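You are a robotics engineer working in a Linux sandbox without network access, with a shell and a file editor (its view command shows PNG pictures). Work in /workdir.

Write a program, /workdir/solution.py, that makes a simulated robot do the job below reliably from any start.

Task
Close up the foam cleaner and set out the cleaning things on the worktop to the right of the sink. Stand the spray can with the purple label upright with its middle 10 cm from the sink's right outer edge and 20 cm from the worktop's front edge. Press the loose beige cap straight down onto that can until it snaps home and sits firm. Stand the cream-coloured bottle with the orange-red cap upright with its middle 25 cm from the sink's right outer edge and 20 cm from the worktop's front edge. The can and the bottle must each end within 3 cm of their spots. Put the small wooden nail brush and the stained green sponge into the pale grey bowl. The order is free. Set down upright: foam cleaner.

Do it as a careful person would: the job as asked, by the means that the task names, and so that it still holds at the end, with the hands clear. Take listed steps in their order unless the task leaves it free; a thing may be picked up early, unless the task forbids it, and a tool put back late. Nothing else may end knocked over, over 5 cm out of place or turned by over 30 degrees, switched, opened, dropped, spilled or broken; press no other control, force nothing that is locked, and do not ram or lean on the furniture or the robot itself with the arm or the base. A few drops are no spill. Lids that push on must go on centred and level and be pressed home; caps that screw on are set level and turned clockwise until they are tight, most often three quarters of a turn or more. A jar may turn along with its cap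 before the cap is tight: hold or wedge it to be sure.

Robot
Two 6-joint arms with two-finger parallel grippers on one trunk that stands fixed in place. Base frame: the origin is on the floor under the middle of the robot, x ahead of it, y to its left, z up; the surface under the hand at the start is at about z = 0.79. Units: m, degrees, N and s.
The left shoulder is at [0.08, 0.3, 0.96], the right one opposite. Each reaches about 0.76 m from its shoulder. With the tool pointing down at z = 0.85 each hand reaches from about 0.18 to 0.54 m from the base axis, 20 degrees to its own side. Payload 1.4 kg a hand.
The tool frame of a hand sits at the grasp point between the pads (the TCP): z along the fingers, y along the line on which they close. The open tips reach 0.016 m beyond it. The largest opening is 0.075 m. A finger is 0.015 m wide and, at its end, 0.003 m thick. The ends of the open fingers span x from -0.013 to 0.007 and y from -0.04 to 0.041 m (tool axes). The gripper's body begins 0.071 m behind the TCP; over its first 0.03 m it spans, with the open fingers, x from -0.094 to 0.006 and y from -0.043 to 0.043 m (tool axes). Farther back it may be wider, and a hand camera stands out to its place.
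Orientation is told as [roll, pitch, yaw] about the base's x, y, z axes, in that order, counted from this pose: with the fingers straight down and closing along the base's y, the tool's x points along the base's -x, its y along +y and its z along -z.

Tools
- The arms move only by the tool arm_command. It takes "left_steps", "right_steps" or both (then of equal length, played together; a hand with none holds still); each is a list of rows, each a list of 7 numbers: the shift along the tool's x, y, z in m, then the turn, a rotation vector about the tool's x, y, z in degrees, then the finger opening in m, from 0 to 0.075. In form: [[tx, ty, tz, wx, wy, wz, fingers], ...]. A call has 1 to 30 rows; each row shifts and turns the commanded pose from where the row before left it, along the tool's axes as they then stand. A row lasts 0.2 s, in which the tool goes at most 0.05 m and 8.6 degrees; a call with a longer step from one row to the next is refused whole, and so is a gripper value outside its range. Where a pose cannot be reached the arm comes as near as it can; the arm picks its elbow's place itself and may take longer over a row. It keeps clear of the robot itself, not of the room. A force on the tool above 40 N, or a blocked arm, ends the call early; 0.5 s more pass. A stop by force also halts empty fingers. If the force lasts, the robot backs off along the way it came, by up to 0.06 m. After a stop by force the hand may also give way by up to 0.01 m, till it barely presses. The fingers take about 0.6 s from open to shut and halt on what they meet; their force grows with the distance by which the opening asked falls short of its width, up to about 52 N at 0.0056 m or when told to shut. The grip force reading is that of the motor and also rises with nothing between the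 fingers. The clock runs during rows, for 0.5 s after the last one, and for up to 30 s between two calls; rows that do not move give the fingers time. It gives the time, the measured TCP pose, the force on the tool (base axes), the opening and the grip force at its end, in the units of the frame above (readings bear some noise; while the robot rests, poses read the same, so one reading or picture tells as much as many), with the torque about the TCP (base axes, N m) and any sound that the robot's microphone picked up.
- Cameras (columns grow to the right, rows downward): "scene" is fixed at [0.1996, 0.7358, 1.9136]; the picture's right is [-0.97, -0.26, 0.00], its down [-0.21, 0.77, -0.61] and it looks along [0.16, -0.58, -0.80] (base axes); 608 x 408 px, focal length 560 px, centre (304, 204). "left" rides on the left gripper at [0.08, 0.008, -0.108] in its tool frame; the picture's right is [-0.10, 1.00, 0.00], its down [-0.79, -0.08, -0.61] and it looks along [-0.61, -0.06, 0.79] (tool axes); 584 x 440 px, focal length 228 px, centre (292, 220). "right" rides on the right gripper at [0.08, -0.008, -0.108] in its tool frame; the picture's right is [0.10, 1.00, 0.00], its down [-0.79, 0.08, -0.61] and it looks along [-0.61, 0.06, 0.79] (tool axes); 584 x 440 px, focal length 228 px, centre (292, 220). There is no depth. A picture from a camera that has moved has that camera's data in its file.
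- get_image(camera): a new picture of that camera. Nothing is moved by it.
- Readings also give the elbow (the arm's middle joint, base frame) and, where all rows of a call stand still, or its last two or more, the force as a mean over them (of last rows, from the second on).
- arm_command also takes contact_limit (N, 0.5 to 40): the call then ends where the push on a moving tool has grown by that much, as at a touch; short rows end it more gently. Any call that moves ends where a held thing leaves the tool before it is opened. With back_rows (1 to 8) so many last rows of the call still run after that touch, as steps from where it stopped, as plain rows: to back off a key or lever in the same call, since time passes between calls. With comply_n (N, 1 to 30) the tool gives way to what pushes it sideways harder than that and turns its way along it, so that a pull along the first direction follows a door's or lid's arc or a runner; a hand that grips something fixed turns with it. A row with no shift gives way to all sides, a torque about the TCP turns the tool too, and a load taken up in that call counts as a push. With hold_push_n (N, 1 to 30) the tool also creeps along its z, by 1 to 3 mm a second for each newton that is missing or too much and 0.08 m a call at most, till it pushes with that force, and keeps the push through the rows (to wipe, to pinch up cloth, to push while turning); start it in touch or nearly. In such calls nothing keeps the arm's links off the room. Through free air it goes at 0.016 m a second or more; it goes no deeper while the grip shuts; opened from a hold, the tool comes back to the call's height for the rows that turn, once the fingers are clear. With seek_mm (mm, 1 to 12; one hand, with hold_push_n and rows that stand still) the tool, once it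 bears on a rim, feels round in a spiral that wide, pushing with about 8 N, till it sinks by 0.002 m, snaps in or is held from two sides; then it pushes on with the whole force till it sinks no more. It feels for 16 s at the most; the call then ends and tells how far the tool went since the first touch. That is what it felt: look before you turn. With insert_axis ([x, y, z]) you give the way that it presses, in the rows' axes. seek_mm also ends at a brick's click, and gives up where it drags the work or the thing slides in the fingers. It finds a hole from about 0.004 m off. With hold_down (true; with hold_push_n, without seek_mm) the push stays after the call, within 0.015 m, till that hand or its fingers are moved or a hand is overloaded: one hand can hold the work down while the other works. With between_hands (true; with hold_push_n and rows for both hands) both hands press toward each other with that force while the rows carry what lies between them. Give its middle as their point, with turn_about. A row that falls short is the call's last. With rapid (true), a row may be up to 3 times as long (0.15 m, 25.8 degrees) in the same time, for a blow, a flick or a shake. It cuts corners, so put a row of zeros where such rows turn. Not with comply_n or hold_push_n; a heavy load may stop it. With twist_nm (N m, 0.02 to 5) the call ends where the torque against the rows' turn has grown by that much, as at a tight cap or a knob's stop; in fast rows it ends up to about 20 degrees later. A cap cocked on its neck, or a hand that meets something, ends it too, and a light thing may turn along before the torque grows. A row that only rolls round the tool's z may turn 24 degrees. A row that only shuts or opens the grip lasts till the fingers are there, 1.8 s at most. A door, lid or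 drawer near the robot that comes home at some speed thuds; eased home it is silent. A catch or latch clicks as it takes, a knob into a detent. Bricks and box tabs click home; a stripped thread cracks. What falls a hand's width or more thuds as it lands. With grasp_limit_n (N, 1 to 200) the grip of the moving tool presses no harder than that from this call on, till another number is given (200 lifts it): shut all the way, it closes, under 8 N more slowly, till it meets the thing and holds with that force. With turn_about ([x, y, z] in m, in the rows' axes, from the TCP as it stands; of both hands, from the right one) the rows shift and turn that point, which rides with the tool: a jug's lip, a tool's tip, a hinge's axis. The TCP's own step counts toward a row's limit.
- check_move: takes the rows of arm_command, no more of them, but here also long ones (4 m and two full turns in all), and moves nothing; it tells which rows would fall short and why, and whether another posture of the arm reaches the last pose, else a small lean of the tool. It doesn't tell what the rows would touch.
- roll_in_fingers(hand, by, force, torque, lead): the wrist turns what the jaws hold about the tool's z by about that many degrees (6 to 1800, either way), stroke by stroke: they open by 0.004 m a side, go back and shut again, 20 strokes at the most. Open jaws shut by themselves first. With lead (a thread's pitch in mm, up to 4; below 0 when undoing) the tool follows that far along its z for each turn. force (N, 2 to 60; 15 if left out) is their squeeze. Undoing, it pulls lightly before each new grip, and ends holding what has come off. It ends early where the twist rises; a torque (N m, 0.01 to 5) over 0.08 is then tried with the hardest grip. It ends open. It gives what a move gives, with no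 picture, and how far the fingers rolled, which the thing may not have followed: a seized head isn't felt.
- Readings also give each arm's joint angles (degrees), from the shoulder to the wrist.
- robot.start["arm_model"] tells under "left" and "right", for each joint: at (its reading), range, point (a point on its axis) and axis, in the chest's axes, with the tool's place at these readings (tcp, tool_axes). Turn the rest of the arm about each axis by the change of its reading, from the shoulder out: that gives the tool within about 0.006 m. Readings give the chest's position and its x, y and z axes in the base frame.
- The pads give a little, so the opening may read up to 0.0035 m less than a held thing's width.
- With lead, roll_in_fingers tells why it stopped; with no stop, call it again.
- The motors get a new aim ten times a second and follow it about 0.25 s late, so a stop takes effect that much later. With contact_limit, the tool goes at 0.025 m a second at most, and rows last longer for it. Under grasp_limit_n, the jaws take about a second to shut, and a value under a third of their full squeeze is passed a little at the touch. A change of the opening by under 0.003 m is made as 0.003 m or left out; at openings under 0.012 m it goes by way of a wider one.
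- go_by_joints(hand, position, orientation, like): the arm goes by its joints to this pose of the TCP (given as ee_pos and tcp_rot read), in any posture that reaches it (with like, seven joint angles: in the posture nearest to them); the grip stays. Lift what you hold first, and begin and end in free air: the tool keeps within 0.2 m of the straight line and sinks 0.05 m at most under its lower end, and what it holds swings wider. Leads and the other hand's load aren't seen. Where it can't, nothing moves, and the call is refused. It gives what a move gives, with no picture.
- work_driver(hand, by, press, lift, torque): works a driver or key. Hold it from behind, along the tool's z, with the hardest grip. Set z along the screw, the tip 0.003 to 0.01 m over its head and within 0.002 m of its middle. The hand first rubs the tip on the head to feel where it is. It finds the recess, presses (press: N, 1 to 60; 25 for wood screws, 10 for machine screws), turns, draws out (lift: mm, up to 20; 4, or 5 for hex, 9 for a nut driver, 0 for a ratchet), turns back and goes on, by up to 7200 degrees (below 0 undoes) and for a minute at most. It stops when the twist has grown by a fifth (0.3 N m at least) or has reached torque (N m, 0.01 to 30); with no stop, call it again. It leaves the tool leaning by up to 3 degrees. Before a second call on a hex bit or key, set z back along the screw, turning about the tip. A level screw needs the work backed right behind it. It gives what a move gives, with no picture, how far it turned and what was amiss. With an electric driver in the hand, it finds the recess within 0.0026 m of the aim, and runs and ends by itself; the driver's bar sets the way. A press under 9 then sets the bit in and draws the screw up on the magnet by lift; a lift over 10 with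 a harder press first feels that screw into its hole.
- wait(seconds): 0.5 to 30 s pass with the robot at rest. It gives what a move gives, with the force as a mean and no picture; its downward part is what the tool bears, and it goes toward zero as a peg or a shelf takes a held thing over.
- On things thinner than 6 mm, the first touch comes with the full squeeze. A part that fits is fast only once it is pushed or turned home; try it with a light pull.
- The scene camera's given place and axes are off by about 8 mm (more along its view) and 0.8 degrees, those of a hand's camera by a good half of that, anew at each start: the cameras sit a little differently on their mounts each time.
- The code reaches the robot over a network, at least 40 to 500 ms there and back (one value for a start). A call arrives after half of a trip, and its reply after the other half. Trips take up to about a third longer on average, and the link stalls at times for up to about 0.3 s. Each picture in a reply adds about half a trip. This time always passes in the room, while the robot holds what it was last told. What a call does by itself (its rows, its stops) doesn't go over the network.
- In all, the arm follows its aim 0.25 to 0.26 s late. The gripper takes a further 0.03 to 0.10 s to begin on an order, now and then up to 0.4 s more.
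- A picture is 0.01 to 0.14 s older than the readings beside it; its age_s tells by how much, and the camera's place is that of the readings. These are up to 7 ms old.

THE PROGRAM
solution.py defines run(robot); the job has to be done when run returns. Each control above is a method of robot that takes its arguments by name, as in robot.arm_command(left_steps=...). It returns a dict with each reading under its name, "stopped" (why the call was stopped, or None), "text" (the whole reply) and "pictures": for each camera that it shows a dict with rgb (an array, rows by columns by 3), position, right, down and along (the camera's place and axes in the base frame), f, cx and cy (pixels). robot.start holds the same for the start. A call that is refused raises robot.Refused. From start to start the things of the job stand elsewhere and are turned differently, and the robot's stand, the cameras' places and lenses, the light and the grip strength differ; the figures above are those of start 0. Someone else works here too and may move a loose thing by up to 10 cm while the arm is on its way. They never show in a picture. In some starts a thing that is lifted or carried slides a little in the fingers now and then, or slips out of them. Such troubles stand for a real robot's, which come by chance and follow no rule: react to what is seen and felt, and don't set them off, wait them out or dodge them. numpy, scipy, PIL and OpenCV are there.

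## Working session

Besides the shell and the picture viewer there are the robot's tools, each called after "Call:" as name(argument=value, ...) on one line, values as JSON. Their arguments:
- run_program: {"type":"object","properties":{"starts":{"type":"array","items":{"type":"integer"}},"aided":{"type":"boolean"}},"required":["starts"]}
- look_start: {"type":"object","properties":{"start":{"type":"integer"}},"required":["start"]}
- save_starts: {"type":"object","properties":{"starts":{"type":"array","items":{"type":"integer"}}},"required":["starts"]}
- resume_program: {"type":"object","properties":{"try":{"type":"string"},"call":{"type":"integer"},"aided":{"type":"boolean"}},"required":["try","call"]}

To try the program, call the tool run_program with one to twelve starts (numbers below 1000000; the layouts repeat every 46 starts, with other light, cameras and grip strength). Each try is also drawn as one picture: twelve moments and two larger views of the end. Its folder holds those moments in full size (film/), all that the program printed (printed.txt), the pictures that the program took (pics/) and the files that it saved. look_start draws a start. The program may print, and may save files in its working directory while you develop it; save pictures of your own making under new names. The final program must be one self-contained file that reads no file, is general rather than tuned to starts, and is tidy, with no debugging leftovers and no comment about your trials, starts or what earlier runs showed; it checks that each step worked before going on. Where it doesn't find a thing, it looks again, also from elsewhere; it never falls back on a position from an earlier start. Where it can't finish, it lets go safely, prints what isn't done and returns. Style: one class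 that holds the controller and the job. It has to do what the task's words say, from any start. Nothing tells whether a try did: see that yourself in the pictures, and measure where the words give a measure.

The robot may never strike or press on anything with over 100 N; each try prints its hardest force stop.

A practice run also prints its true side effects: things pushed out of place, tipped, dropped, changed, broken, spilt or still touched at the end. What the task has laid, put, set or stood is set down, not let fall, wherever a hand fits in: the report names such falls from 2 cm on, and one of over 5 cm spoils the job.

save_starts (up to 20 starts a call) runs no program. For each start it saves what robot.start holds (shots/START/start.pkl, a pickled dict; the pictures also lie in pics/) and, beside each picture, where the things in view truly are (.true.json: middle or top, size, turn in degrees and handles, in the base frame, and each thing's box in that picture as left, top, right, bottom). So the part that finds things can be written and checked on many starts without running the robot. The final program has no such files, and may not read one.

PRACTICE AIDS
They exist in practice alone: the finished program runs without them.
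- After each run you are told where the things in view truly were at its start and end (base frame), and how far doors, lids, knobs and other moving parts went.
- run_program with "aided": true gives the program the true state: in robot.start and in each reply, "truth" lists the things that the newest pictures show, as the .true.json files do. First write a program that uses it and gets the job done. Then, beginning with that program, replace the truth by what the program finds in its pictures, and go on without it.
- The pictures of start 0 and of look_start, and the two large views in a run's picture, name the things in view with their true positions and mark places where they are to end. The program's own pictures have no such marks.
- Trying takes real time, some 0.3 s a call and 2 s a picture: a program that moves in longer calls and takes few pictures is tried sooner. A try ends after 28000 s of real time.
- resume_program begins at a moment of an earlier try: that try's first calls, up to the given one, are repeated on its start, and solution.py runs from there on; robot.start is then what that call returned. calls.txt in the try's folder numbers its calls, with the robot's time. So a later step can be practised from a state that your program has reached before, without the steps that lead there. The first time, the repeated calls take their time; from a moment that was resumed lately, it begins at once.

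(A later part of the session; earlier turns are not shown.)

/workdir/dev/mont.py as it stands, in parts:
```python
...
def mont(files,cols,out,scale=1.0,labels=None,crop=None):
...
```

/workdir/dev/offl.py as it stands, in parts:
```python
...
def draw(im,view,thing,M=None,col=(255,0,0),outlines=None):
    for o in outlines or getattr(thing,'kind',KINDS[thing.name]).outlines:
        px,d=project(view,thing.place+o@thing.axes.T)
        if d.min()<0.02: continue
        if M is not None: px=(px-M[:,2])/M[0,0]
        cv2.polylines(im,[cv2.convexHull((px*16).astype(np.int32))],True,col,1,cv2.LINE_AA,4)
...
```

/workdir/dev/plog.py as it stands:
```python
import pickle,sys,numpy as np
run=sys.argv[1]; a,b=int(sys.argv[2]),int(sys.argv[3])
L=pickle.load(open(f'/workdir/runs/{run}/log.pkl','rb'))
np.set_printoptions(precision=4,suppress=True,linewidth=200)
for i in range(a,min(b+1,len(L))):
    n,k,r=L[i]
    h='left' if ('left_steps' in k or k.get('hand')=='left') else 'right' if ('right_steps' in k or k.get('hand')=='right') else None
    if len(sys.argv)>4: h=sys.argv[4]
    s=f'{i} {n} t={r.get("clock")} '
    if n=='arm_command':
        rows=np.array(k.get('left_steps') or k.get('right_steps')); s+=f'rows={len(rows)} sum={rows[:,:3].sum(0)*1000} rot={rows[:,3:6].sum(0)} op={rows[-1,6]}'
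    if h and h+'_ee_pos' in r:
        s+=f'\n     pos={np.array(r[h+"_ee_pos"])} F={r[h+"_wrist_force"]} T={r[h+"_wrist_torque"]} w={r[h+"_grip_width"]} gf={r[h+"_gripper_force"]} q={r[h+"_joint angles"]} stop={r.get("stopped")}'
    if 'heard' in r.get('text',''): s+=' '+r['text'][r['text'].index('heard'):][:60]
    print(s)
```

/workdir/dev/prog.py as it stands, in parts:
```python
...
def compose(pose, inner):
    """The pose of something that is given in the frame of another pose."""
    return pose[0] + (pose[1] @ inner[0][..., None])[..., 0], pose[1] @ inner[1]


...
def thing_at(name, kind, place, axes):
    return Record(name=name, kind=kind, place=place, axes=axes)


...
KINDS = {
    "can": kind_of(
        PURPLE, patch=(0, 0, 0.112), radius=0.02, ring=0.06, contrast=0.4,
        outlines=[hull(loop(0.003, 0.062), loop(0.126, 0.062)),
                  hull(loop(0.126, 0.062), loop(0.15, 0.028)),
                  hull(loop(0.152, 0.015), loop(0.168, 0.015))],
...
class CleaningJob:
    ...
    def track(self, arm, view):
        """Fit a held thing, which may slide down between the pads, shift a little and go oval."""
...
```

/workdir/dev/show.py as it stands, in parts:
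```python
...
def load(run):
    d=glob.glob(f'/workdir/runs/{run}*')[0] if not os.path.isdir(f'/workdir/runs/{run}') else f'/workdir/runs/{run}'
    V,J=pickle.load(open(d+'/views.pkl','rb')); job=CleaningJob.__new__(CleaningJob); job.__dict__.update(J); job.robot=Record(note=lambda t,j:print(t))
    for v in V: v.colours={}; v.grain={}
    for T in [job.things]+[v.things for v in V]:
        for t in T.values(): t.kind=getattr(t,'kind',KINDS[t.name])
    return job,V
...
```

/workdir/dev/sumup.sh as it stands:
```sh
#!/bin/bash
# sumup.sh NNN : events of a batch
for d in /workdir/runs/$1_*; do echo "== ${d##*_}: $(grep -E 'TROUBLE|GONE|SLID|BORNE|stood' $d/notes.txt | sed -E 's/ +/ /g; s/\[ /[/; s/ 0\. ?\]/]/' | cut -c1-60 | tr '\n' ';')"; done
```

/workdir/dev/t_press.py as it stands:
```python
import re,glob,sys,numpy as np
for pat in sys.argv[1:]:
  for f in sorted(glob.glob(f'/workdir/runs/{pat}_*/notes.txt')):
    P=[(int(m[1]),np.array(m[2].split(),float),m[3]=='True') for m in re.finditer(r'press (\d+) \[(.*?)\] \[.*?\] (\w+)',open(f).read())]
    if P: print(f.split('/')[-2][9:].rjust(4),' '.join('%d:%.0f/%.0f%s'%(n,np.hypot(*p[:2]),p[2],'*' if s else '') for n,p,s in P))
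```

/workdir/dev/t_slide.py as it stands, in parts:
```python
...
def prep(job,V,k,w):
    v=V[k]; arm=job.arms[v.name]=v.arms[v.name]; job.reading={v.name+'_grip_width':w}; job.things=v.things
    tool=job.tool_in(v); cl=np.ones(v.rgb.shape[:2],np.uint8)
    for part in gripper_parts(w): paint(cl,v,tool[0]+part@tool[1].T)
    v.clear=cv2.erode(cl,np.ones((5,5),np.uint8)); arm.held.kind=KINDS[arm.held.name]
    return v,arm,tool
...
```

Call:
run_program(starts=[121,128,105,89,130,131,132,133,134,135])

```text
start 121: the program ran to its end; ended at 327 s after 176 calls; force stops 0; side effects: none; picture: runs/030_start121/film.png
truly, at the start (base frame, m): foam cleaner can middle [0.591, 0.106, 0.865], turned -80.0 degrees; cream cleaner bottle middle [0.687, 0.089, 0.911], turned -98.0 degrees; nail brush middle [0.335, -0.245, 0.807], turned -25.0 degrees; cleaning bowl middle [0.465, -0.437, 0.824], turned 106.0 degrees; old scouring sponge middle [0.3, -0.1, 0.808]; used sediment cartridge middle [0.414, 0.257, 0.727], turned -90.0 degrees; used granular carbon cartridge middle [0.438, 0.345, 0.726], turned -90.0 degrees; used carbon block cartridge middle [0.477, 0.285, 0.725], turned -80.0 degrees; used sediment cartridge middle [0.406, 0.4, 0.729], turned -89.0 degrees; foam can cap middle [0.3, 0.07, 0.813], turned -90.0 degrees; foam can button middle [0.591, 0.106, 0.951], slid to -0.0 (shut 0.0, open 0.003); dish cloth middle [0.548, 0.511, 0.745], its own corners [[0.49, 0.548, 0.755], [0.603, 0.545, 0.754], [0.604, 0.5, 0.657], [0.492, 0.492, 0.657]], 25% lying open; pre-filter housing middle [0.72, -0.31, 0.928], turned -90.0 degrees; drinking tap lever middle [0.701, 0.193, 0.829], turned to 90.0 degrees (shut 0.0, open 90.0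); mixer heat knob middle [0.665, 0.496, 0.846], turned to -0.0 degrees (shut 0.0, open 96.0); chopstick middle [0.6, -0.025, 0.905], turned -90.0 degrees
truly, at the end (base frame, m): foam cleaner can middle [0.424, 0.059, 0.865], turned -111.0 degrees; cream cleaner bottle middle [0.426, -0.088, 0.911], turned -100.0 degrees; nail brush middle [0.463, -0.445, 0.826], turned -18.0 degrees; cleaning bowl middle [0.465, -0.437, 0.824], turned 106.0 degrees; old scouring sponge middle [0.47, -0.42, 0.855]; used sediment cartridge middle [0.406, 0.4, 0.729], turned -89.0 degrees; used granular carbon cartridge middle [0.438, 0.345, 0.726], turned -90.0 degrees; bottle brush middle [0.35, -0.9, 0.822], turned -90.0 degrees; dish cloth middle [0.548, 0.511, 0.745], its own corners [[0.49, 0.548, 0.755], [0.603, 0.545, 0.754], [0.604, 0.5, 0.657], [0.492, 0.492, 0.657]], 25% lying open
truly, parts that move: foam can button slides from 0 (shut) to 3 (open) mm: -0 at the start, -0 to -0 on the way, -0 at the end; drinking tap lever turns from 0 (shut) to 90 (open) degrees: 90 at the start, 90 to 90 on the way, 90 at the end; mixer heat knob turns from 0 (shut) to 96 (open) degrees: -0 at the start, -0 to -0 on the way, -0 at the end; top drawer slides from 0 (shut) to 400 (open) mm: 0 at the start, 0 to 0 on the way, 0 at the end

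start 128: the program ran to its end; ended at 305 s after 170 calls; force stops 0; side effects: none; picture: runs/030_start128/film.png
truly, at the start (base frame, m): foam cleaner can middle [0.566, -0.101, 0.865], turned -156.0 degrees; sink-side worktop top [0.44, -0.16, 0.79], turned -90.0 degrees; cream cleaner bottle middle [0.737, -0.061, 0.911], turned -98.0 degrees; nail brush middle [0.309, -0.49, 0.807], turned -50.0 degrees; cleaning bowl middle [0.559, -0.404, 0.824], turned 41.0 degrees; old scouring sponge middle [0.35, -0.25, 0.808]; used sediment cartridge middle [0.456, 0.25, 0.729], turned -89.0 degrees; used granular carbon cartridge middle [0.488, 0.195, 0.726], turned -90.0 degrees; foam can cap middle [0.35, -0.08, 0.813], turned -90.0 degrees; dish cloth middle [0.598, 0.361, 0.745], its own corners [[0.54, 0.398, 0.755], [0.653, 0.395, 0.754], [0.654, 0.35, 0.657], [0.542, 0.342, 0.657]], 25% lying open; used sediment cartridge middle [0.464, 0.107, 0.727], turned -90.0 degrees; used carbon block cartridge middle [0.527, 0.135, 0.725], turned -80.0 degrees; foam can button middle [0.566, -0.101, 0.951], slid to -0.0 (shut 0.0, open 0.003); chopstick middle [0.65, -0.175, 0.905], turned -90.0 degrees; chopstick middle [0.664, -0.176, 0.905], turned -90.0 degrees; chopstick middle [0.678, -0.177, 0.904], turned -90.0 degrees
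truly, at the end (base frame, m): foam cleaner can middle [0.468, -0.1, 0.865], turned -138.0 degrees; cream cleaner bottle middle [0.476, -0.244, 0.911], turned -99.0 degrees; nail brush middle [0.554, -0.406, 0.825], turned -50.0 degrees; cleaning bowl middle [0.559, -0.404, 0.824], turned 41.0 degrees; old scouring sponge middle [0.569, -0.394, 0.857]; cream cleaner bottle cap middle [0.476, -0.244, 1.026], turned -99.0 degrees
truly, parts that move: foam can button slides from 0 (shut) to 3 (open) mm: -0 at the start, -0 to -0 on the way, -0 at the end; mixer lever turns from 0 (shut) to 28 (open) degrees: 0 at the start, 0 to 0 on the way, 0 at the end; mixer spout turns from 0 (shut) to 80 (open) degrees: 0 at the start, 0 to 0 on the way, 0 at the end; top drawer slides from 0 (shut) to 400 (open) mm: 0 at the start, 0 to 0 on the way, 0 at the end; drinking tap lever turns from 0 (shut) to 90 (open) degrees: 90 at the start, 90 to 90 on the way, 90 at the end

start 105: the program ran to its end; ended at 327 s after 167 calls; force stops 0; side effects: none; picture: runs/030_start105/film.png
truly, at the start (base frame, m): foam cleaner can middle [0.628, 0.064, 0.865], turned 10.0 degrees; sink-side worktop top [0.44, -0.06, 0.79], turned -90.0 degrees; cream cleaner bottle middle [0.737, 0.039, 0.911], turned -98.0 degrees; nail brush middle [0.31, -0.409, 0.807], turned 145.0 degrees; cleaning bowl middle [0.507, -0.4, 0.824], turned 16.0 degrees; old scouring sponge middle [0.35, -0.15, 0.808]; used sediment cartridge middle [0.456, 0.35, 0.729], turned -89.0 degrees; used granular carbon cartridge middle [0.488, 0.295, 0.726], turned -90.0 degrees; used sediment cartridge middle [0.464, 0.207, 0.727], turned -90.0 degrees; used carbon block cartridge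 middle [0.527, 0.235, 0.725], turned -80.0 degrees; dish cloth middle [0.598, 0.461, 0.745], its own corners [[0.54, 0.498, 0.755], [0.653, 0.495, 0.754], [0.654, 0.45, 0.657], [0.542, 0.442, 0.657]], 25% lying open; foam can cap middle [0.35, 0.02, 0.813], turned -90.0 degrees; chopstick middle [0.65, -0.075, 0.905], turned -90.0 degrees; foam can button middle [0.628, 0.064, 0.951], slid to -0.0 (shut 0.0, open 0.003); chopstick middle [0.664, -0.076, 0.905], turned -90.0 degrees; mixer heat knob middle [0.715, 0.446, 0.846], turned to -0.0 degrees (shut 0.0, open 96.0)
truly, at the end (base frame, m): foam cleaner can middle [0.471, 0.011, 0.865], turned 26.0 degrees; cream cleaner bottle middle [0.469, -0.141, 0.911], turned -102.0 degrees; nail brush middle [0.503, -0.407, 0.826], turned 152.0 degrees; cleaning bowl middle [0.507, -0.4, 0.824], turned 16.0 degrees; old scouring sponge middle [0.515, -0.386, 0.861]; used sediment cartridge middle [0.456, 0.35, 0.729], turned -89.0 degrees
truly, parts that move: foam can button slides from 0 (shut) to 3 (open) mm: -0 at the start, -0 to -0 on the way, -0 at the end; mixer heat knob turns from 0 (shut) to 96 (open) degrees: -0 at the start, -0 to -0 on the way, -0 at the end; top drawer slides from 0 (shut) to 400 (open) mm: 0 at the start, 0 to 0 on the way, 0 at the end; middle drawer slides from 0 (shut) to 400 (open) mm: 0 at the start, 0 to 0 on the way, 0 at the end; drinking tap lever turns from 0 (shut) to 90 (open) degrees: 90 at the start, 90 to 90 on the way, 90 at the end

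start 89: the program ran to its end; ended at 410 s after 179 calls; force stops 0; side effects: none; picture: runs/030_start89/film.png
truly, at the start (base frame, m): foam cleaner can middle [0.637, 0.065, 0.865], turned -88.0 degrees; sink-side worktop top [0.44, -0.06, 0.79], turned -90.0 degrees; cream cleaner bottle middle [0.737, 0.039, 0.911], turned -98.0 degrees; nail brush middle [0.377, -0.268, 0.807], turned 98.0 degrees; cleaning bowl middle [0.531, -0.41, 0.824], turned 4.0 degrees; old scouring sponge middle [0.35, -0.15, 0.808]; used sediment cartridge middle [0.456, 0.35, 0.729], turned -89.0 degrees; used granular carbon cartridge middle [0.488, 0.295, 0.726], turned -90.0 degrees; used sediment cartridge middle [0.464, 0.207, 0.727], turned -90.0 degrees; used carbon block cartridge middle [0.527, 0.235, 0.725], turned -80.0 degrees; dish cloth middle [0.598, 0.461, 0.745], its own corners [[0.54, 0.498, 0.755], [0.653, 0.495, 0.754], [0.654, 0.45, 0.657], [0.542, 0.442, 0.657]], 25% lying open; foam can cap middle [0.35, 0.02, 0.813], turned -90.0 degrees; chopstick middle [0.65, -0.075, 0.905], turned -90.0 degrees; foam can button middle [0.637, 0.065, 0.951], slid to -0.0 (shut 0.0, open 0.003); chopstick middle [0.664, -0.076, 0.905], turned -90.0 degrees; used filter membrane middle [0.587, 0.425, 0.622], turned -90.0 degrees
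truly, at the end (base frame, m): foam cleaner can middle [0.47, 0.01, 0.865], turned -127.0 degrees; cream cleaner bottle middle [0.47, -0.139, 0.911], turned -100.0 degrees; nail brush middle [0.524, -0.408, 0.826], turned 101.0 degrees; cleaning bowl middle [0.531, -0.41, 0.824], turned 4.0 degrees; old scouring sponge middle [0.547, -0.407, 0.859]
truly, parts that move: foam can button slides from 0 (shut) to 3 (open) mm: -0 at the start, -0 to -0 on the way, -0 at the end; tank cupboard door turns from 0 (shut) to 110 (open) degrees: 0 at the start, 0 to 0 on the way, 0 at the end; drinking tap lever turns from 0 (shut) to 90 (open) degrees: 90 at the start, 90 to 90 on the way, 90 at the end

start 130: the program ran to its end; ended at 314 s after 173 calls; force stops 0; side effects: none; picture: runs/030_start130/film.png
truly, at the start (base frame, m): foam cleaner can middle [0.593, -0.028, 0.865], turned -12.0 degrees; sink-side worktop top [0.44, -0.16, 0.79], turned -90.0 degrees; cream cleaner bottle middle [0.737, -0.061, 0.911], turned -98.0 degrees; nail brush middle [0.384, -0.409, 0.807], turned 31.0 degrees; cleaning bowl middle [0.628, -0.39, 0.824], turned 93.0 degrees; old scouring sponge middle [0.35, -0.25, 0.808]; used sediment cartridge middle [0.456, 0.25, 0.729], turned -89.0 degrees; used granular carbon cartridge middle [0.488, 0.195, 0.726], turned -90.0 degrees; foam can cap middle [0.35, -0.08, 0.813], turned -90.0 degrees; dish cloth middle [0.598, 0.361, 0.745], its own corners [[0.54, 0.398, 0.755], [0.653, 0.395, 0.754], [0.654, 0.35, 0.657], [0.542, 0.342, 0.657]], 25% lying open; used sediment cartridge middle [0.464, 0.107, 0.727], turned -90.0 degrees; used carbon block cartridge middle [0.527, 0.135, 0.725], turned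 -80.0 degrees; chopstick middle [0.65, -0.175, 0.905], turned -90.0 degrees; chopstick middle [0.664, -0.176, 0.905], turned -90.0 degrees; chopstick middle [0.678, -0.177, 0.904], turned -90.0 degrees; chopstick holder middle [0.674, -0.149, 0.865], turned -94.0 degrees
truly, at the end (base frame, m): foam cleaner can middle [0.468, -0.088, 0.865], turned -2.0 degrees; sink-side worktop top [0.44, -0.16, 0.79], turned -90.0 degrees; cream cleaner bottle middle [0.471, -0.239, 0.911], turned -108.0 degrees; nail brush middle [0.624, -0.398, 0.826], turned -15.0 degrees; cleaning bowl middle [0.626, -0.393, 0.824], turned 99.0 degrees; old scouring sponge middle [0.63, -0.377, 0.858]; cream cleaner bottle cap middle [0.471, -0.239, 1.026], turned -108.0 degrees
truly, parts that move: foam can button slides from 0 (shut) to 3 (open) mm: -0 at the start, -0 to -0 on the way, -0 at the end; mixer spout turns from 0 (shut) to 80 (open) degrees: 0 at the start, 0 to 0 on the way, 0 at the end; top drawer slides from 0 (shut) to 400 (open) mm: 0 at the start, 0 to 0 on the way, 0 at the end; drinking tap lever turns from 0 (shut) to 90 (open) degrees: 90 at the start, 90 to 90 on the way, 90 at the end

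start 131: the program ran to its end; ended at 305 s after 176 calls; force stops 0; side effects: none; picture: runs/030_start131/film.png
truly, at the start (base frame, m): foam cleaner can middle [0.564, -0.088, 0.865], turned -104.0 degrees; sink-side worktop top [0.44, -0.21, 0.79], turned -90.0 degrees; cream cleaner bottle middle [0.737, -0.111, 0.911], turned -98.0 degrees; nail brush middle [0.313, -0.436, 0.807], turned 18.0 degrees; cleaning bowl middle [0.583, -0.461, 0.824], turned -6.0 degrees; old scouring sponge middle [0.35, -0.3, 0.808]; foam can cap middle [0.35, -0.13, 0.813], turned -90.0 degrees; used sediment cartridge middle [0.456, 0.2, 0.729], turned -89.0 degrees; used granular carbon cartridge middle [0.488, 0.145, 0.726], turned -90.0 degrees; dish cloth middle [0.598, 0.311, 0.745], its own corners [[0.54, 0.348, 0.755], [0.653, 0.345, 0.754], [0.654, 0.3, 0.657], [0.542, 0.292, 0.657]], 25% lying open; chopstick middle [0.65, -0.225, 0.905], turned -90.0 degrees; chopstick middle [0.664, -0.226, 0.905], turned -90.0 degrees; foam can button middle [0.564, -0.088, 0.951], slid to -0.0 (shut 0.0, open 0.003); chopstick middle [0.678, -0.227, 0.904], turned -90.0 degrees; used sediment cartridge middle [0.464, 0.057, 0.727], turned -90.0 degrees; chopstick holder middle [0.674, -0.199, 0.865], turned -94.0 degrees
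truly, at the end (base frame, m): foam cleaner can middle [0.464, -0.145, 0.865], turned -97.0 degrees; cream cleaner bottle middle [0.47, -0.293, 0.911], turned -98.0 degrees; cleaning bowl middle [0.583, -0.461, 0.824], turned -6.0 degrees; old scouring sponge middle [0.58, -0.446, 0.858]; cream cleaner bottle cap middle [0.47, -0.293, 1.026], turned -98.0 degrees
truly, parts that move: foam can button slides from 0 (shut) to 3 (open) mm: -0 at the start, -0 to -0 on the way, -0 at the end; mixer spout turns from 0 (shut) to 80 (open) degrees: 0 at the start, 0 to 0 on the way, 0 at the end; mixer lever turns from 0 (shut) to 28 (open) degrees: 0 at the start, 0 to 0 on the way, 0 at the end; top drawer slides from 0 (shut) to 400 (open) mm: 0 at the start, 0 to 0 on the way, 0 at the end; tank cupboard door turns from 0 (shut) to 110 (open) degrees: 0 at the start, 0 to 0 on the way, 0 at the end; drinking tap lever turns from 0 (shut) to 90 (open) degrees: 90 at the start, 90 to 90 on the way, 90 at the end

start 132: the program ran to its end; ended at 368 s after 198 calls; force stops 0; side effects: none; picture: runs/030_start132/film.png
truly, at the start (base frame, m): foam cleaner can middle [0.596, 0.226, 0.865], turned 32.0 degrees; sink-side worktop top [0.39, 0.09, 0.79], turned -90.0 degrees; cream cleaner bottle middle [0.687, 0.189, 0.911], turned -98.0 degrees; nail brush middle [0.268, -0.101, 0.807], turned -129.0 degrees; cleaning bowl middle [0.537, -0.17, 0.824], turned 117.0 degrees; old scouring sponge middle [0.3, 0.0, 0.808]; used sediment cartridge middle [0.414, 0.357, 0.727], turned -90.0 degrees; foam can cap middle [0.3, 0.17, 0.813], turned -90.0 degrees; used carbon block cartridge middle [0.477, 0.385, 0.725], turned -80.0 degrees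; used granular carbon cartridge middle [0.438, 0.445, 0.726], turned -90.0 degrees; foam can button middle [0.596, 0.226, 0.951], slid to -0.0 (shut 0.0, open 0.003); used sediment cartridge middle [0.406, 0.5, 0.729], turned -89.0 degrees; adjustable spanner middle [0.63, -0.43, 0.798], turned -78.0 degrees; chopstick holder middle [0.624, 0.101, 0.865], turned -94.0 degrees; chopstick middle [0.6, 0.075, 0.905], turned -90.0 degrees; chopstick middle [0.614, 0.074, 0.905], turned -90.0 degrees
truly, at the end (base frame, m): foam cleaner can middle [0.422, 0.161, 0.865], turned -9.0 degrees; cream cleaner bottle middle [0.424, 0.011, 0.911], turned -109.0 degrees; nail brush middle [0.529, -0.168, 0.826], turned -122.0 degrees; cleaning bowl middle [0.537, -0.17, 0.824], turned 117.0 degrees; old scouring sponge middle [0.552, -0.178, 0.855]; used sediment cartridge middle [0.406, 0.5, 0.729], turned -89.0 degrees; bottle brush middle [0.35, -0.8, 0.822], turned -90.0 degrees; used granular carbon cartridge middle [0.438, 0.445, 0.726], turned -90.0 degrees; used sediment cartridge middle [0.414, 0.357, 0.727], turned -90.0 degrees; foam can cap middle [0.422, 0.161, 0.943], turned -89.0 degrees; used carbon block cartridge middle [0.477, 0.385, 0.725], turned -80.0 degrees; dish cloth middle [0.548, 0.611, 0.745], its own corners [[0.49, 0.648, 0.755], [0.603, 0.645, 0.754], [0.604, 0.6, 0.657], [0.492, 0.592, 0.657]], 25% lying open
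truly, parts that move: foam can button slides from 0 (shut) to 3 (open) mm: -0 at the start, -0 to -0 on the way, -0 at the end; top drawer slides from 0 (shut) to 400 (open) mm: 0 at the start, 0 to 0 on the way, 0 at the end; drinking tap lever turns from 0 (shut) to 90 (open) degrees: 90 at the start, 90 to 90 on the way, 90 at the end
A try to stand the bottle on its spot has failed: stopped in row 8 (left hand): the held thing left the tool.

start 133: the program ran to its end; ended at 355 s after 167 calls; force stops 0; side effects: none; picture: runs/030_start133/film.png
truly, at the start (base frame, m): foam cleaner can middle [0.594, 0.16, 0.865], turned 150.0 degrees; sink-side worktop top [0.44, 0.04, 0.79], turned -90.0 degrees; cream cleaner bottle middle [0.737, 0.139, 0.911], turned -98.0 degrees; nail brush middle [0.362, -0.164, 0.807], turned 96.0 degrees; cleaning bowl middle [0.506, -0.343, 0.824], turned 77.0 degrees; old scouring sponge middle [0.35, -0.05, 0.808]; used sediment cartridge middle [0.464, 0.307, 0.727], turned -90.0 degrees; foam can cap middle [0.35, 0.12, 0.813], turned -90.0 degrees; used granular carbon cartridge middle [0.488, 0.395, 0.726], turned -90.0 degrees; used carbon block cartridge middle [0.527, 0.335, 0.725], turned -80.0 degrees; used sediment cartridge middle [0.456, 0.45, 0.729], turned -89.0 degrees; foam can button middle [0.594, 0.16, 0.951], slid to -0.0 (shut 0.0, open 0.003); adjustable spanner middle [0.68, -0.48, 0.798], turned -78.0 degrees; dish cloth middle [0.598, 0.561, 0.745], its own corners [[0.54, 0.598, 0.755], [0.653, 0.595, 0.754], [0.654, 0.55, 0.657], [0.542, 0.542, 0.657]], 25% lying open; drinking tap lever middle [0.751, 0.243, 0.829], turned to 90.0 degrees (shut 0.0, open 90.0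); chopstick holder middle [0.674, 0.051, 0.865], turned -94.0 degrees
truly, at the end (base frame, m): foam cleaner can middle [0.47, 0.115, 0.865], turned 149.0 degrees; cream cleaner bottle middle [0.472, -0.034, 0.911], turned -100.0 degrees; nail brush middle [0.499, -0.341, 0.826], turned 75.0 degrees; cleaning bowl middle [0.506, -0.343, 0.824], turned 77.0 degrees; old scouring sponge middle [0.525, -0.346, 0.855]; bottle brush middle [0.4, -0.85, 0.822], turned -90.0 degrees
truly, parts that move: foam can button slides from 0 (shut) to 3 (open) mm: -0 at the start, -0 to -0 on the way, -0 at the end; drinking tap lever turns from 0 (shut) to 90 (open) degrees: 90 at the start, 90 to 90 on the way, 90 at the end; top drawer slides from 0 (shut) to 400 (open) mm: 0 at the start, 0 to 0 on the way, 0 at the end

start 134: the program ran to its end; ended at 393 s after 197 calls; force stops 0; side effects: none; picture: runs/030_start134/film.png
truly, at the start (base frame, m): foam cleaner can middle [0.553, -0.122, 0.865], turned 31.0 degrees; sink-side worktop top [0.44, -0.16, 0.79], turned -90.0 degrees; cream cleaner bottle middle [0.737, -0.061, 0.911], turned -98.0 degrees; nail brush middle [0.354, -0.534, 0.807], turned -23.0 degrees; cleaning bowl middle [0.544, -0.394, 0.824], turned 15.0 degrees; old scouring sponge middle [0.35, -0.25, 0.808]; used sediment cartridge middle [0.456, 0.25, 0.729], turned -89.0 degrees; used granular carbon cartridge middle [0.488, 0.195, 0.726], turned -90.0 degrees; foam can cap middle [0.35, -0.08, 0.813], turned -90.0 degrees; foam can button middle [0.553, -0.122, 0.951], slid to -0.0 (shut 0.0, open 0.003); dish cloth middle [0.598, 0.361, 0.745], its own corners [[0.54, 0.398, 0.755], [0.653, 0.395,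 0.754], [0.654, 0.35, 0.657], [0.542, 0.342, 0.657]], 25% lying open; used sediment cartridge middle [0.464, 0.107, 0.727], turned -90.0 degrees; used carbon block cartridge middle [0.527, 0.135, 0.725], turned -80.0 degrees; chopstick middle [0.65, -0.175, 0.905], turned -90.0 degrees; chopstick middle [0.664, -0.176, 0.905], turned -90.0 degrees; chopstick middle [0.678, -0.177, 0.904], turned -90.0 degrees
truly, at the end (base frame, m): foam cleaner can middle [0.464, -0.088, 0.865], turned 51.0 degrees; sink-side worktop top [0.44, -0.16, 0.79], turned -90.0 degrees; cream cleaner bottle middle [0.471, -0.234, 0.911], turned -102.0 degrees; nail brush middle [0.541, -0.4, 0.826], turned -17.0 degrees; cleaning bowl middle [0.544, -0.394, 0.824], turned 15.0 degrees; old scouring sponge middle [0.55, -0.378, 0.857]; cream cleaner bottle cap middle [0.471, -0.234, 1.026], turned -102.0 degrees
truly, parts that move: foam can button slides from 0 (shut) to 3 (open) mm: -0 at the start, -0 to -0 on the way, -0 at the end; mixer lever turns from 0 (shut) to 28 (open) degrees: 0 at the start, 0 to 0 on the way, 0 at the end; mixer spout turns from 0 (shut) to 80 (open) degrees: 0 at the start, 0 to 0 on the way, 0 at the end; top drawer slides from 0 (shut) to 400 (open) mm: 0 at the start, 0 to 0 on the way, 0 at the end; middle drawer slides from 0 (shut) to 400 (open) mm: 0 at the start, 0 to 0 on the way, 0 at the end; drinking tap lever turns from 0 (shut) to 90 (open) degrees: 90 at the start, 90 to 90 on the way, 90 at the end
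A try to stand the can on its spot has failed: the can has missed its spot.

start 135: the program ran to its end; ended at 331 s after 174 calls; force stops 0; side effects: none; picture: runs/030_start135/film.png
truly, at the start (base frame, m): foam cleaner can middle [0.637, 0.065, 0.865], turned -88.0 degrees; sink-side worktop top [0.44, -0.06, 0.79], turned -90.0 degrees; cream cleaner bottle middle [0.737, 0.039, 0.911], turned -98.0 degrees; nail brush middle [0.377, -0.268, 0.807], turned 98.0 degrees; cleaning bowl middle [0.531, -0.41, 0.824], turned 4.0 degrees; old scouring sponge middle [0.35, -0.15, 0.808]; used sediment cartridge middle [0.456, 0.35, 0.729], turned -89.0 degrees; used granular carbon cartridge middle [0.488, 0.295, 0.726], turned -90.0 degrees; used sediment cartridge middle [0.464, 0.207, 0.727], turned -90.0 degrees; used carbon block cartridge middle [0.527, 0.235, 0.725], turned -80.0 degrees; foam can cap middle [0.35, 0.02, 0.813], turned -90.0 degrees; dish cloth middle [0.598, 0.461, 0.745], its own corners [[0.54, 0.498, 0.755], [0.653, 0.495, 0.754], [0.654, 0.45, 0.657], [0.542, 0.442, 0.657]], 25% lying open; chopstick middle [0.65, -0.075, 0.905], turned -90.0 degrees; foam can button middle [0.637, 0.065, 0.951], slid to -0.0 (shut 0.0, open 0.003); chopstick middle [0.664, -0.076, 0.905], turned -90.0 degrees; used filter membrane middle [0.587, 0.425, 0.622], turned -90.0 degrees
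truly, at the end (base frame, m): foam cleaner can middle [0.468, 0.01, 0.865], turned -127.0 degrees; cream cleaner bottle middle [0.463, -0.143, 0.911], turned -96.0 degrees; nail brush middle [0.525, -0.411, 0.826], turned 101.0 degrees; cleaning bowl middle [0.531, -0.41, 0.824], turned 4.0 degrees; old scouring sponge middle [0.546, -0.407, 0.857]; used sediment cartridge middle [0.456, 0.35, 0.729], turned -89.0 degrees; cream cleaner bottle cap middle [0.463, -0.143, 1.026], turned -96.0 degrees
truly, parts that move: foam can button slides from 0 (shut) to 3 (open) mm: -0 at the start, -0 to -0 on the way, -0 at the end; drinking tap lever turns from 0 (shut) to 90 (open) degrees: 90 at the start, 90 to 90 on the way, 90 at the end
```

```bash
cd /workdir; bash dev/sumup.sh 030; python3 dev/t_press.py 030; grep -m1 -B16 -A3 TROUBLE runs/030_start134/notes.txt | grep -v locate | sed -E 's/ +/ /g' | cut -c1-150; for s in 128 105 89; do echo; grep -A13 "gripped can" runs/030_start$s/notes.txt | grep -v locate| sed -E 's/ +/ /g' | cut -c1-150; done
```

```text
== start105: 98|31 stood can [2.7 1.6];159|47 stood bottle [-2.8 1.];
== start121: 104|34 stood can [2. -1.2];168|50 stood bottle [1.7 3.3];
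== start128: 38|16 SLID;92|30 SLID;99|31 stood can [0.6 -6.1];163|47 stood bottle [7.5 -0.7];
== start130: 22|11 GONE brush 0.17 0.13 1.00;102|34 stood can [2.8 2.9];166|50 stood bottle [1.2 1.5];
== start131: 96|31 stood can [-3.2 -2.1];169|47 stood bottle [2.5 0.6];
== start132: 45|20 SLID;104|35 stood can [-1.7 1.8];162|48 TROUBLE stopped in row 8 (left hand): the held thing ;191|57 stood bottle [1.6 2.1];
== start133: 95|31 stood can [0.3 1.];159|47 stood bottle [1.5 0.8];
== start134: 22|11 GONE sponge 0.17 0.01 0.71;97|33 SLID;104|34 stood can [-4.9 -17.6];104|34 TROUBLE the can has missed its spot;124|41 stood can [-3.1 -2.];190|57 stood bottle [-2.5 2.9];
== start135: 96|31 stood can [0.1 -1.1];166|47 stood bottle [-8.4 -1.9];
== start89: 99|31 stood can [0.7 -0.5];171|47 stood bottle [-2.9 3.7];
 105 3:3/1 7:3/1 11:3/1* 15:3/1*
 121 3:2/0 7:2/1 11:2/0* 15:3/1*
 128 3:1/-1* 7:1/-1* 11:2/-0* 15:2/1*
 130 3:2/1* 7:2/2* 11:3/2* 15:3/2*
 131 3:4/-1 7:4/-1 11:5/-1 15:3/-1* 19:3/-1*
 132 3:1/-0 7:0/-1 11:2/-1 15:1/-1* 19:2/-1*
 133 3:1/-0* 7:2/0* 11:2/0* 15:2/1*
 134 3:3/3* 7:3/4* 11:4/4* 15:4/5*
 135 3:1/2* 7:1/2* 11:2/3* 15:2/3*
  89 3:1/-0* 7:2/-0* 11:2/0* 15:2/0*
90|31 recheck can [-0.4 -0.4 0. ] 0.44 0.33 1.24
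91|31 settle [-1.2 -0.3 -2.4 -0.2 0.6 0.1]
92|31 settle [-0.7 -0.3 -0.9 -0.1 0.3 0.1]
93|31 gripped can 61.60 44.80
94|31 lifted [ 0.9 0.1 -0.5] [-0.3, 0.4, -5.5]
95|32 held can 61.60 [-0.1 -0. 1.7] 0.45 1.22 slid [-0. -0. 1.8] 0.45 1.21
95|32 travel right [464.9 -91.2 892.4] room [49.5 42.4 44.8]
97|33 held can 61.20 [ 0.3 0.2 -0.6] 0.15 0.37 slid [ 2.7 2.3 -44.9] 0.21 0.83
97|33 SLID
99|33 settle [ 1.7 -1.7 0.8 0.1 -0.4 -0.2]
100|33 lower 5.00 3.69 [0.0, -1.1, -3.3]
101|33 release can [476.1 -87.1 793.2] 1.31
104|34 recheck can [-11. -17.5 0. ] 0.38 0.93 1.33
104|34 stood can [ -4.9 -17.6 0. ]
104|34 TROUBLE the can has missed its spot
105|35 grip can left 1.09 32
105|35 travel right [ 210. -520. 1030.] room [34.3 34.3 45.9]
106|35 travel left [404.7 -44.4 900.7] room [53.9 46.4 46.4]

88|28 gripped can 61.60 42.00
89|28 lifted [ 0.6 0.4 -5. ] [0.3, 0.9, -2.5]
90|29 held can 61.60 [1.8 0.7 0.3] 0.43 1.16 slid [2. 0.8 0.4] 0.42 1.16
90|29 travel right [463.2 -99.9 893.8] room [35.7 35.7 41.8]
92|30 held can 61.20 [-0.6 -0.5 -2.2] 0.09 0.40 slid [ -1.2 -0.9 -37.3] 0.25 0.97
92|30 SLID
94|30 settle [ 1.4 0.6 -0.2 0. 0.3 0. ]
95|30 lower 5.00 1.41 [0.4, -0.1, -0.3]
96|30 release can [473.1 -93.6 790.7] 0.57
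99|31 recheck can [-2.5 -7.5 0. ] 0.30 0.84 1.09
99|31 stood can [ 0.6 -6.1 0. ]
100|32 grip cap right 1.18 32
100|32 travel right [314.1 -97.9 889.6] room [41.4 41.4 42.9]

88|28 gripped can 61.30 45.20
89|28 lifted [-0.5 -1. -9.4] [-0.1, 0.7, -6.2]
90|29 held can 61.30 [-0. -0. 0.2] 0.45 1.20 slid [-0.2 -0.1 0.1] 0.45 1.21
90|29 travel right [460.9 3. 893.9] room [15.8 15.8 44.1]
92|30 held can 61.30 [0. 0. 0.] 0.46 1.23 slid [0. 0. 0.] 0.46 1.23
93|30 settle [-0. 1.7 2.1 0.2 -0.2 0. ]
94|30 lower 5.00 2.10 [0.8, -0.2, -0.8]
95|30 release can [467.7 8.6 790.8] 0.58
98|31 recheck can [1. 0. 0.] 0.43 0.91 1.44
98|31 stood can [2.7 1.6 0. ]
99|32 grip cap left 1.19 32
99|32 travel right [ 210. -520. 1030.] room [47.4 47.4 51.8]
100|32 travel left [316.1 38.3 889.6] room [54.1 42.9 42.9]

89|28 gripped can 61.10 40.00
90|28 lifted [ 0.5 0.1 -3.1] [0.7, -0.2, -5.4]
91|29 held can 61.10 [-2.9 0.4 -1.6] 0.43 1.14 slid [ 0.2 -0. -1.8] 0.43 1.15
91|29 travel left [460.1 13.2 895.6] room [25.9 25.9 36.3]
93|30 held can 61.10 [ 1.2 -1.3 0.2] 0.41 1.08 slid [ 1.2 -1.3 0.2] 0.41 1.08
94|30 settle [-0.6 -0.4 2. -0.5 -0.6 -0. ]
95|30 lower 5.00 2.35 [0.1, 0.6, 0.2]
96|30 release can [464.2 7.5 790.3] 0.88
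99|31 recheck can [0.5 1. 0. ] 0.42 0.78 1.37
99|31 stood can [ 0.7 -0.5 0. ]
100|32 grip cap left 1.19 32
100|32 travel left [311.3 39.5 889.6] room [45.4 42.7 42.9]
```

```bash
cd /workdir/dev; python3 - <<'EOF'
from show import *
ims=[];labs=[]
for run,ks in [('030_start134',[32,33,34]),('030_start128',[29,30,31])]:
    job,V=load(run)
    for k in ks:
        v=V[k]; im=v.rgb.copy()
        a=v.arms[v.name]
        if a.held:
            from t_slide import prep
            job.kinds=dict(KINDS); job.robot=Record(); vv,arm,tool=prep(job,V,k,0.0612); job.track(arm,vv)
            draw(im,v,thing_at('can',KINDS['can'],*compose(tool,(arm.held.place,arm.held.axes))))
        ims.append(np.ascontiguousarray(im[::-1,::-1])[40:440,90:490]); labs.append(run[-3:]+':%d'%k)
mont(ims,3,'/tmp/m.png',1.0,labels=labs)
EOF
python3 plog.py 030_start134 94 104 | cut -c1-200
```

```text
94 arm_command t=192.3 rows=8 sum=[-59.2291   0.1651   0.7247] rot=[ 0.0294 -7.4337  0.6905] op=0.0
     pos=[ 0.5574 -0.1251  0.8819] F=[-0.3, 0.4, -5.5] T=[0.01, -0.03, -0.02] w=0.0616 gf=43.9 q=[21.0, 29.5, 0.0, 124.2, -45.9, 95.4, 0.6] stop=None
95 get_image t=None 
96 arm_command t=196.8 rows=16 sum=[ 20.4019  67.9047 -61.2637] rot=[-24.4456   0.8481  -6.5637] op=0.0
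     pos=[ 0.4882 -0.0916  0.9113] F=[3.3, 1.7, -0.6] T=[0.01, -0.06, -0.01] w=0.0612 gf=42.3 q=[20.2, 19.3, 0.0, 138.4, -54.9, 71.5, -6.6] stop=None
97 get_image t=None 
98 arm_command t=200.0 rows=10 sum=[-47.2098  -2.6064  -8.8038] rot=[-0.0018 -0.0544 -0.0233] op=0.0
     pos=[ 0.4741 -0.0953  0.9255] F=[-1.6, -1.2, -5.3] T=[-0.02, -0.08, -0.02] w=0.0612 gf=42.7 q=[20.2, 11.5, 0.0, 136.3, -38.6, 70.9, -6.6] stop=None
99 arm_command t=201.6 rows=4 sum=[14.6854 -1.9849  7.9506] rot=[-0.0163  1.058   0.0919] op=0.0
     pos=[ 0.4767 -0.0948  0.9156] F=[-3.0, -1.1, -1.8] T=[-0.03, 0.09, 0.01] w=0.0612 gf=42.9 q=[20.1, 13.6, 0.0, 136.0, -39.6, 70.9, -6.8] stop=None
100 arm_command t=202.7 rows=2 sum=[10.8152  1.7531 -0.955 ] rot=[-0.0899  0.7299  0.2608] op=0.0
     pos=[ 0.4779 -0.0934  0.9135] F=[0.0, -1.1, -3.3] T=[0.01, -0.06, 0.03] w=0.0612 gf=42.4 q=[20.2, 14.3, 0.0, 136.0, -40.9, 70.9, -6.9] stop=None
101 arm_command t=204.5 rows=5 sum=[34.2987  4.9255 -4.7406] rot=[-0.4454  6.2446  2.1874] op=0.0
     pos=[ 0.477  -0.0943  0.9125] F=[-0.2, -0.5, 0.3] T=[-0.01, -0.03, 0.05] w=0.0612 gf=42.6 q=[20.2, 14.3, 0.0, 136.3, -41.2, 71.0, -6.9] stop=None
102 arm_command t=205.8 rows=2 sum=[0. 0. 0.] rot=[0. 0. 0.] op=0.075
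     pos=[ 0.477  -0.0945  0.9115] F=[0.3, -0.9, 2.1] T=[0.03, -0.12, -0.04] w=0.0749 gf=0.0 q=[20.2, 14.4, 0.0, 136.4, -41.0, 71.0, -6.9] stop=None
103 arm_command t=209.2 rows=13 sum=[ -5.6661   2.3147 -82.6771] rot=[-0.0569 -0.6498  0.0164] op=0.075
     pos=[ 0.4168 -0.1406  0.9369] F=[3.3, 1.1, -0.2] T=[0.0, -0.04, -0.04] w=0.0749 gf=0.1 q=[15.0, -5.3, 0.0, 149.1, -32.5, 66.0, -8.7] stop=None
104 get_image t=None 
```

View /tmp/m.png

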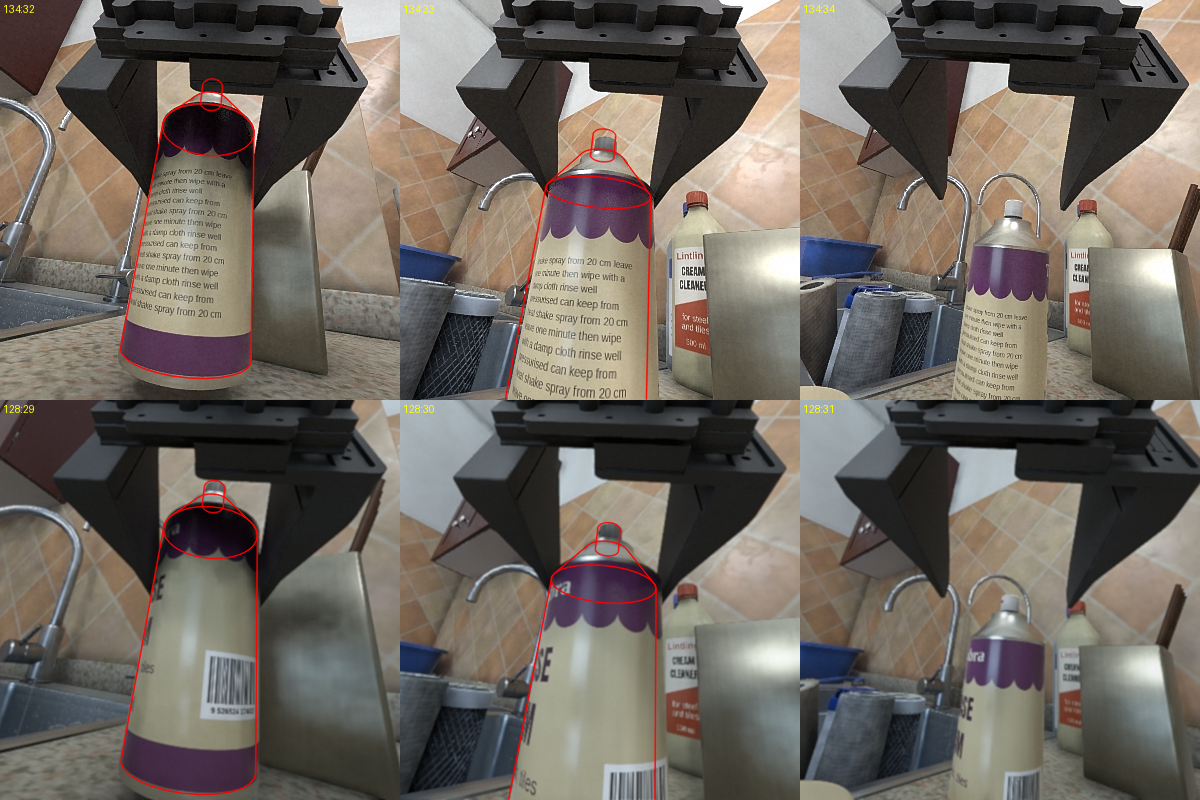

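```bash
cd /workdir; ls; ls dev | head -80; cat dev/build.sh; wc -l src/*.py
```

```text
__pycache__
dev
pics
runs
shots
solution.py
src
start0
ba.py
build.sh
devbase.py
ed.py
ends.py
exp3.py
exp4.py
explore1.py
explore2.py
fake.py
fitkin.py
hook_askew.py
hook_drop.py
hook_scatter.py
kin.py
maps
meas.py
meas2.py
mkreplay.py
mont.py
offl.py
plog.py
prog.py
rec.py
show.py
src_v1
src_v2
src_v3
src_v4
src_v5
src_v6
sumup.sh
t_cal.py
t_cap.py
t_col.py
t_drops.py
t_fallen.py
t_fallen2.py
t_fallen3.py
t_gap.py
t_gl.py
t_h2.py
t_h3.py
t_height.py
t_held.py
t_held2.py
t_held3.py
t_holder.py
t_inb.py
t_load.py
t_low.py
t_low2.py
t_occ.py
t_oval.py
t_press.py
t_search.py
t_seat.py
t_slide.py
t_slide2.py
t_slide3.py
t_slide4.py
t_slide5.py
t_stick.py
t_there.py
t_way.py
t_wide.py
tab.py
vis.py
#!/bin/bash
# dev build by default; "final" strips the development lines; "hook FILE" adds an experiment
cd /workdir; cat src/*.py > dev/prog.py
if [ "$1" = final ]; then grep -v '#DEV$' dev/prog.py > solution.py
elif [ "$1" = hook ]; then cat dev/prog.py dev/$2 dev/rec.py > solution.py
else cat dev/prog.py dev/rec.py > solution.py; fi
   66 src/00_head.py
  235 src/10_geom.py
   30 src/15_shapes.py
  194 src/16_kinds.py
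   48 src/20_class.py
  253 src/30_calib.py
   34 src/40_see.py
  200 src/45_things.py
  156 src/50_move.py
  127 src/55_find.py
  223 src/60_hand.py
  243 src/70_job.py
    4 src/90_run.py
 1813 total
```

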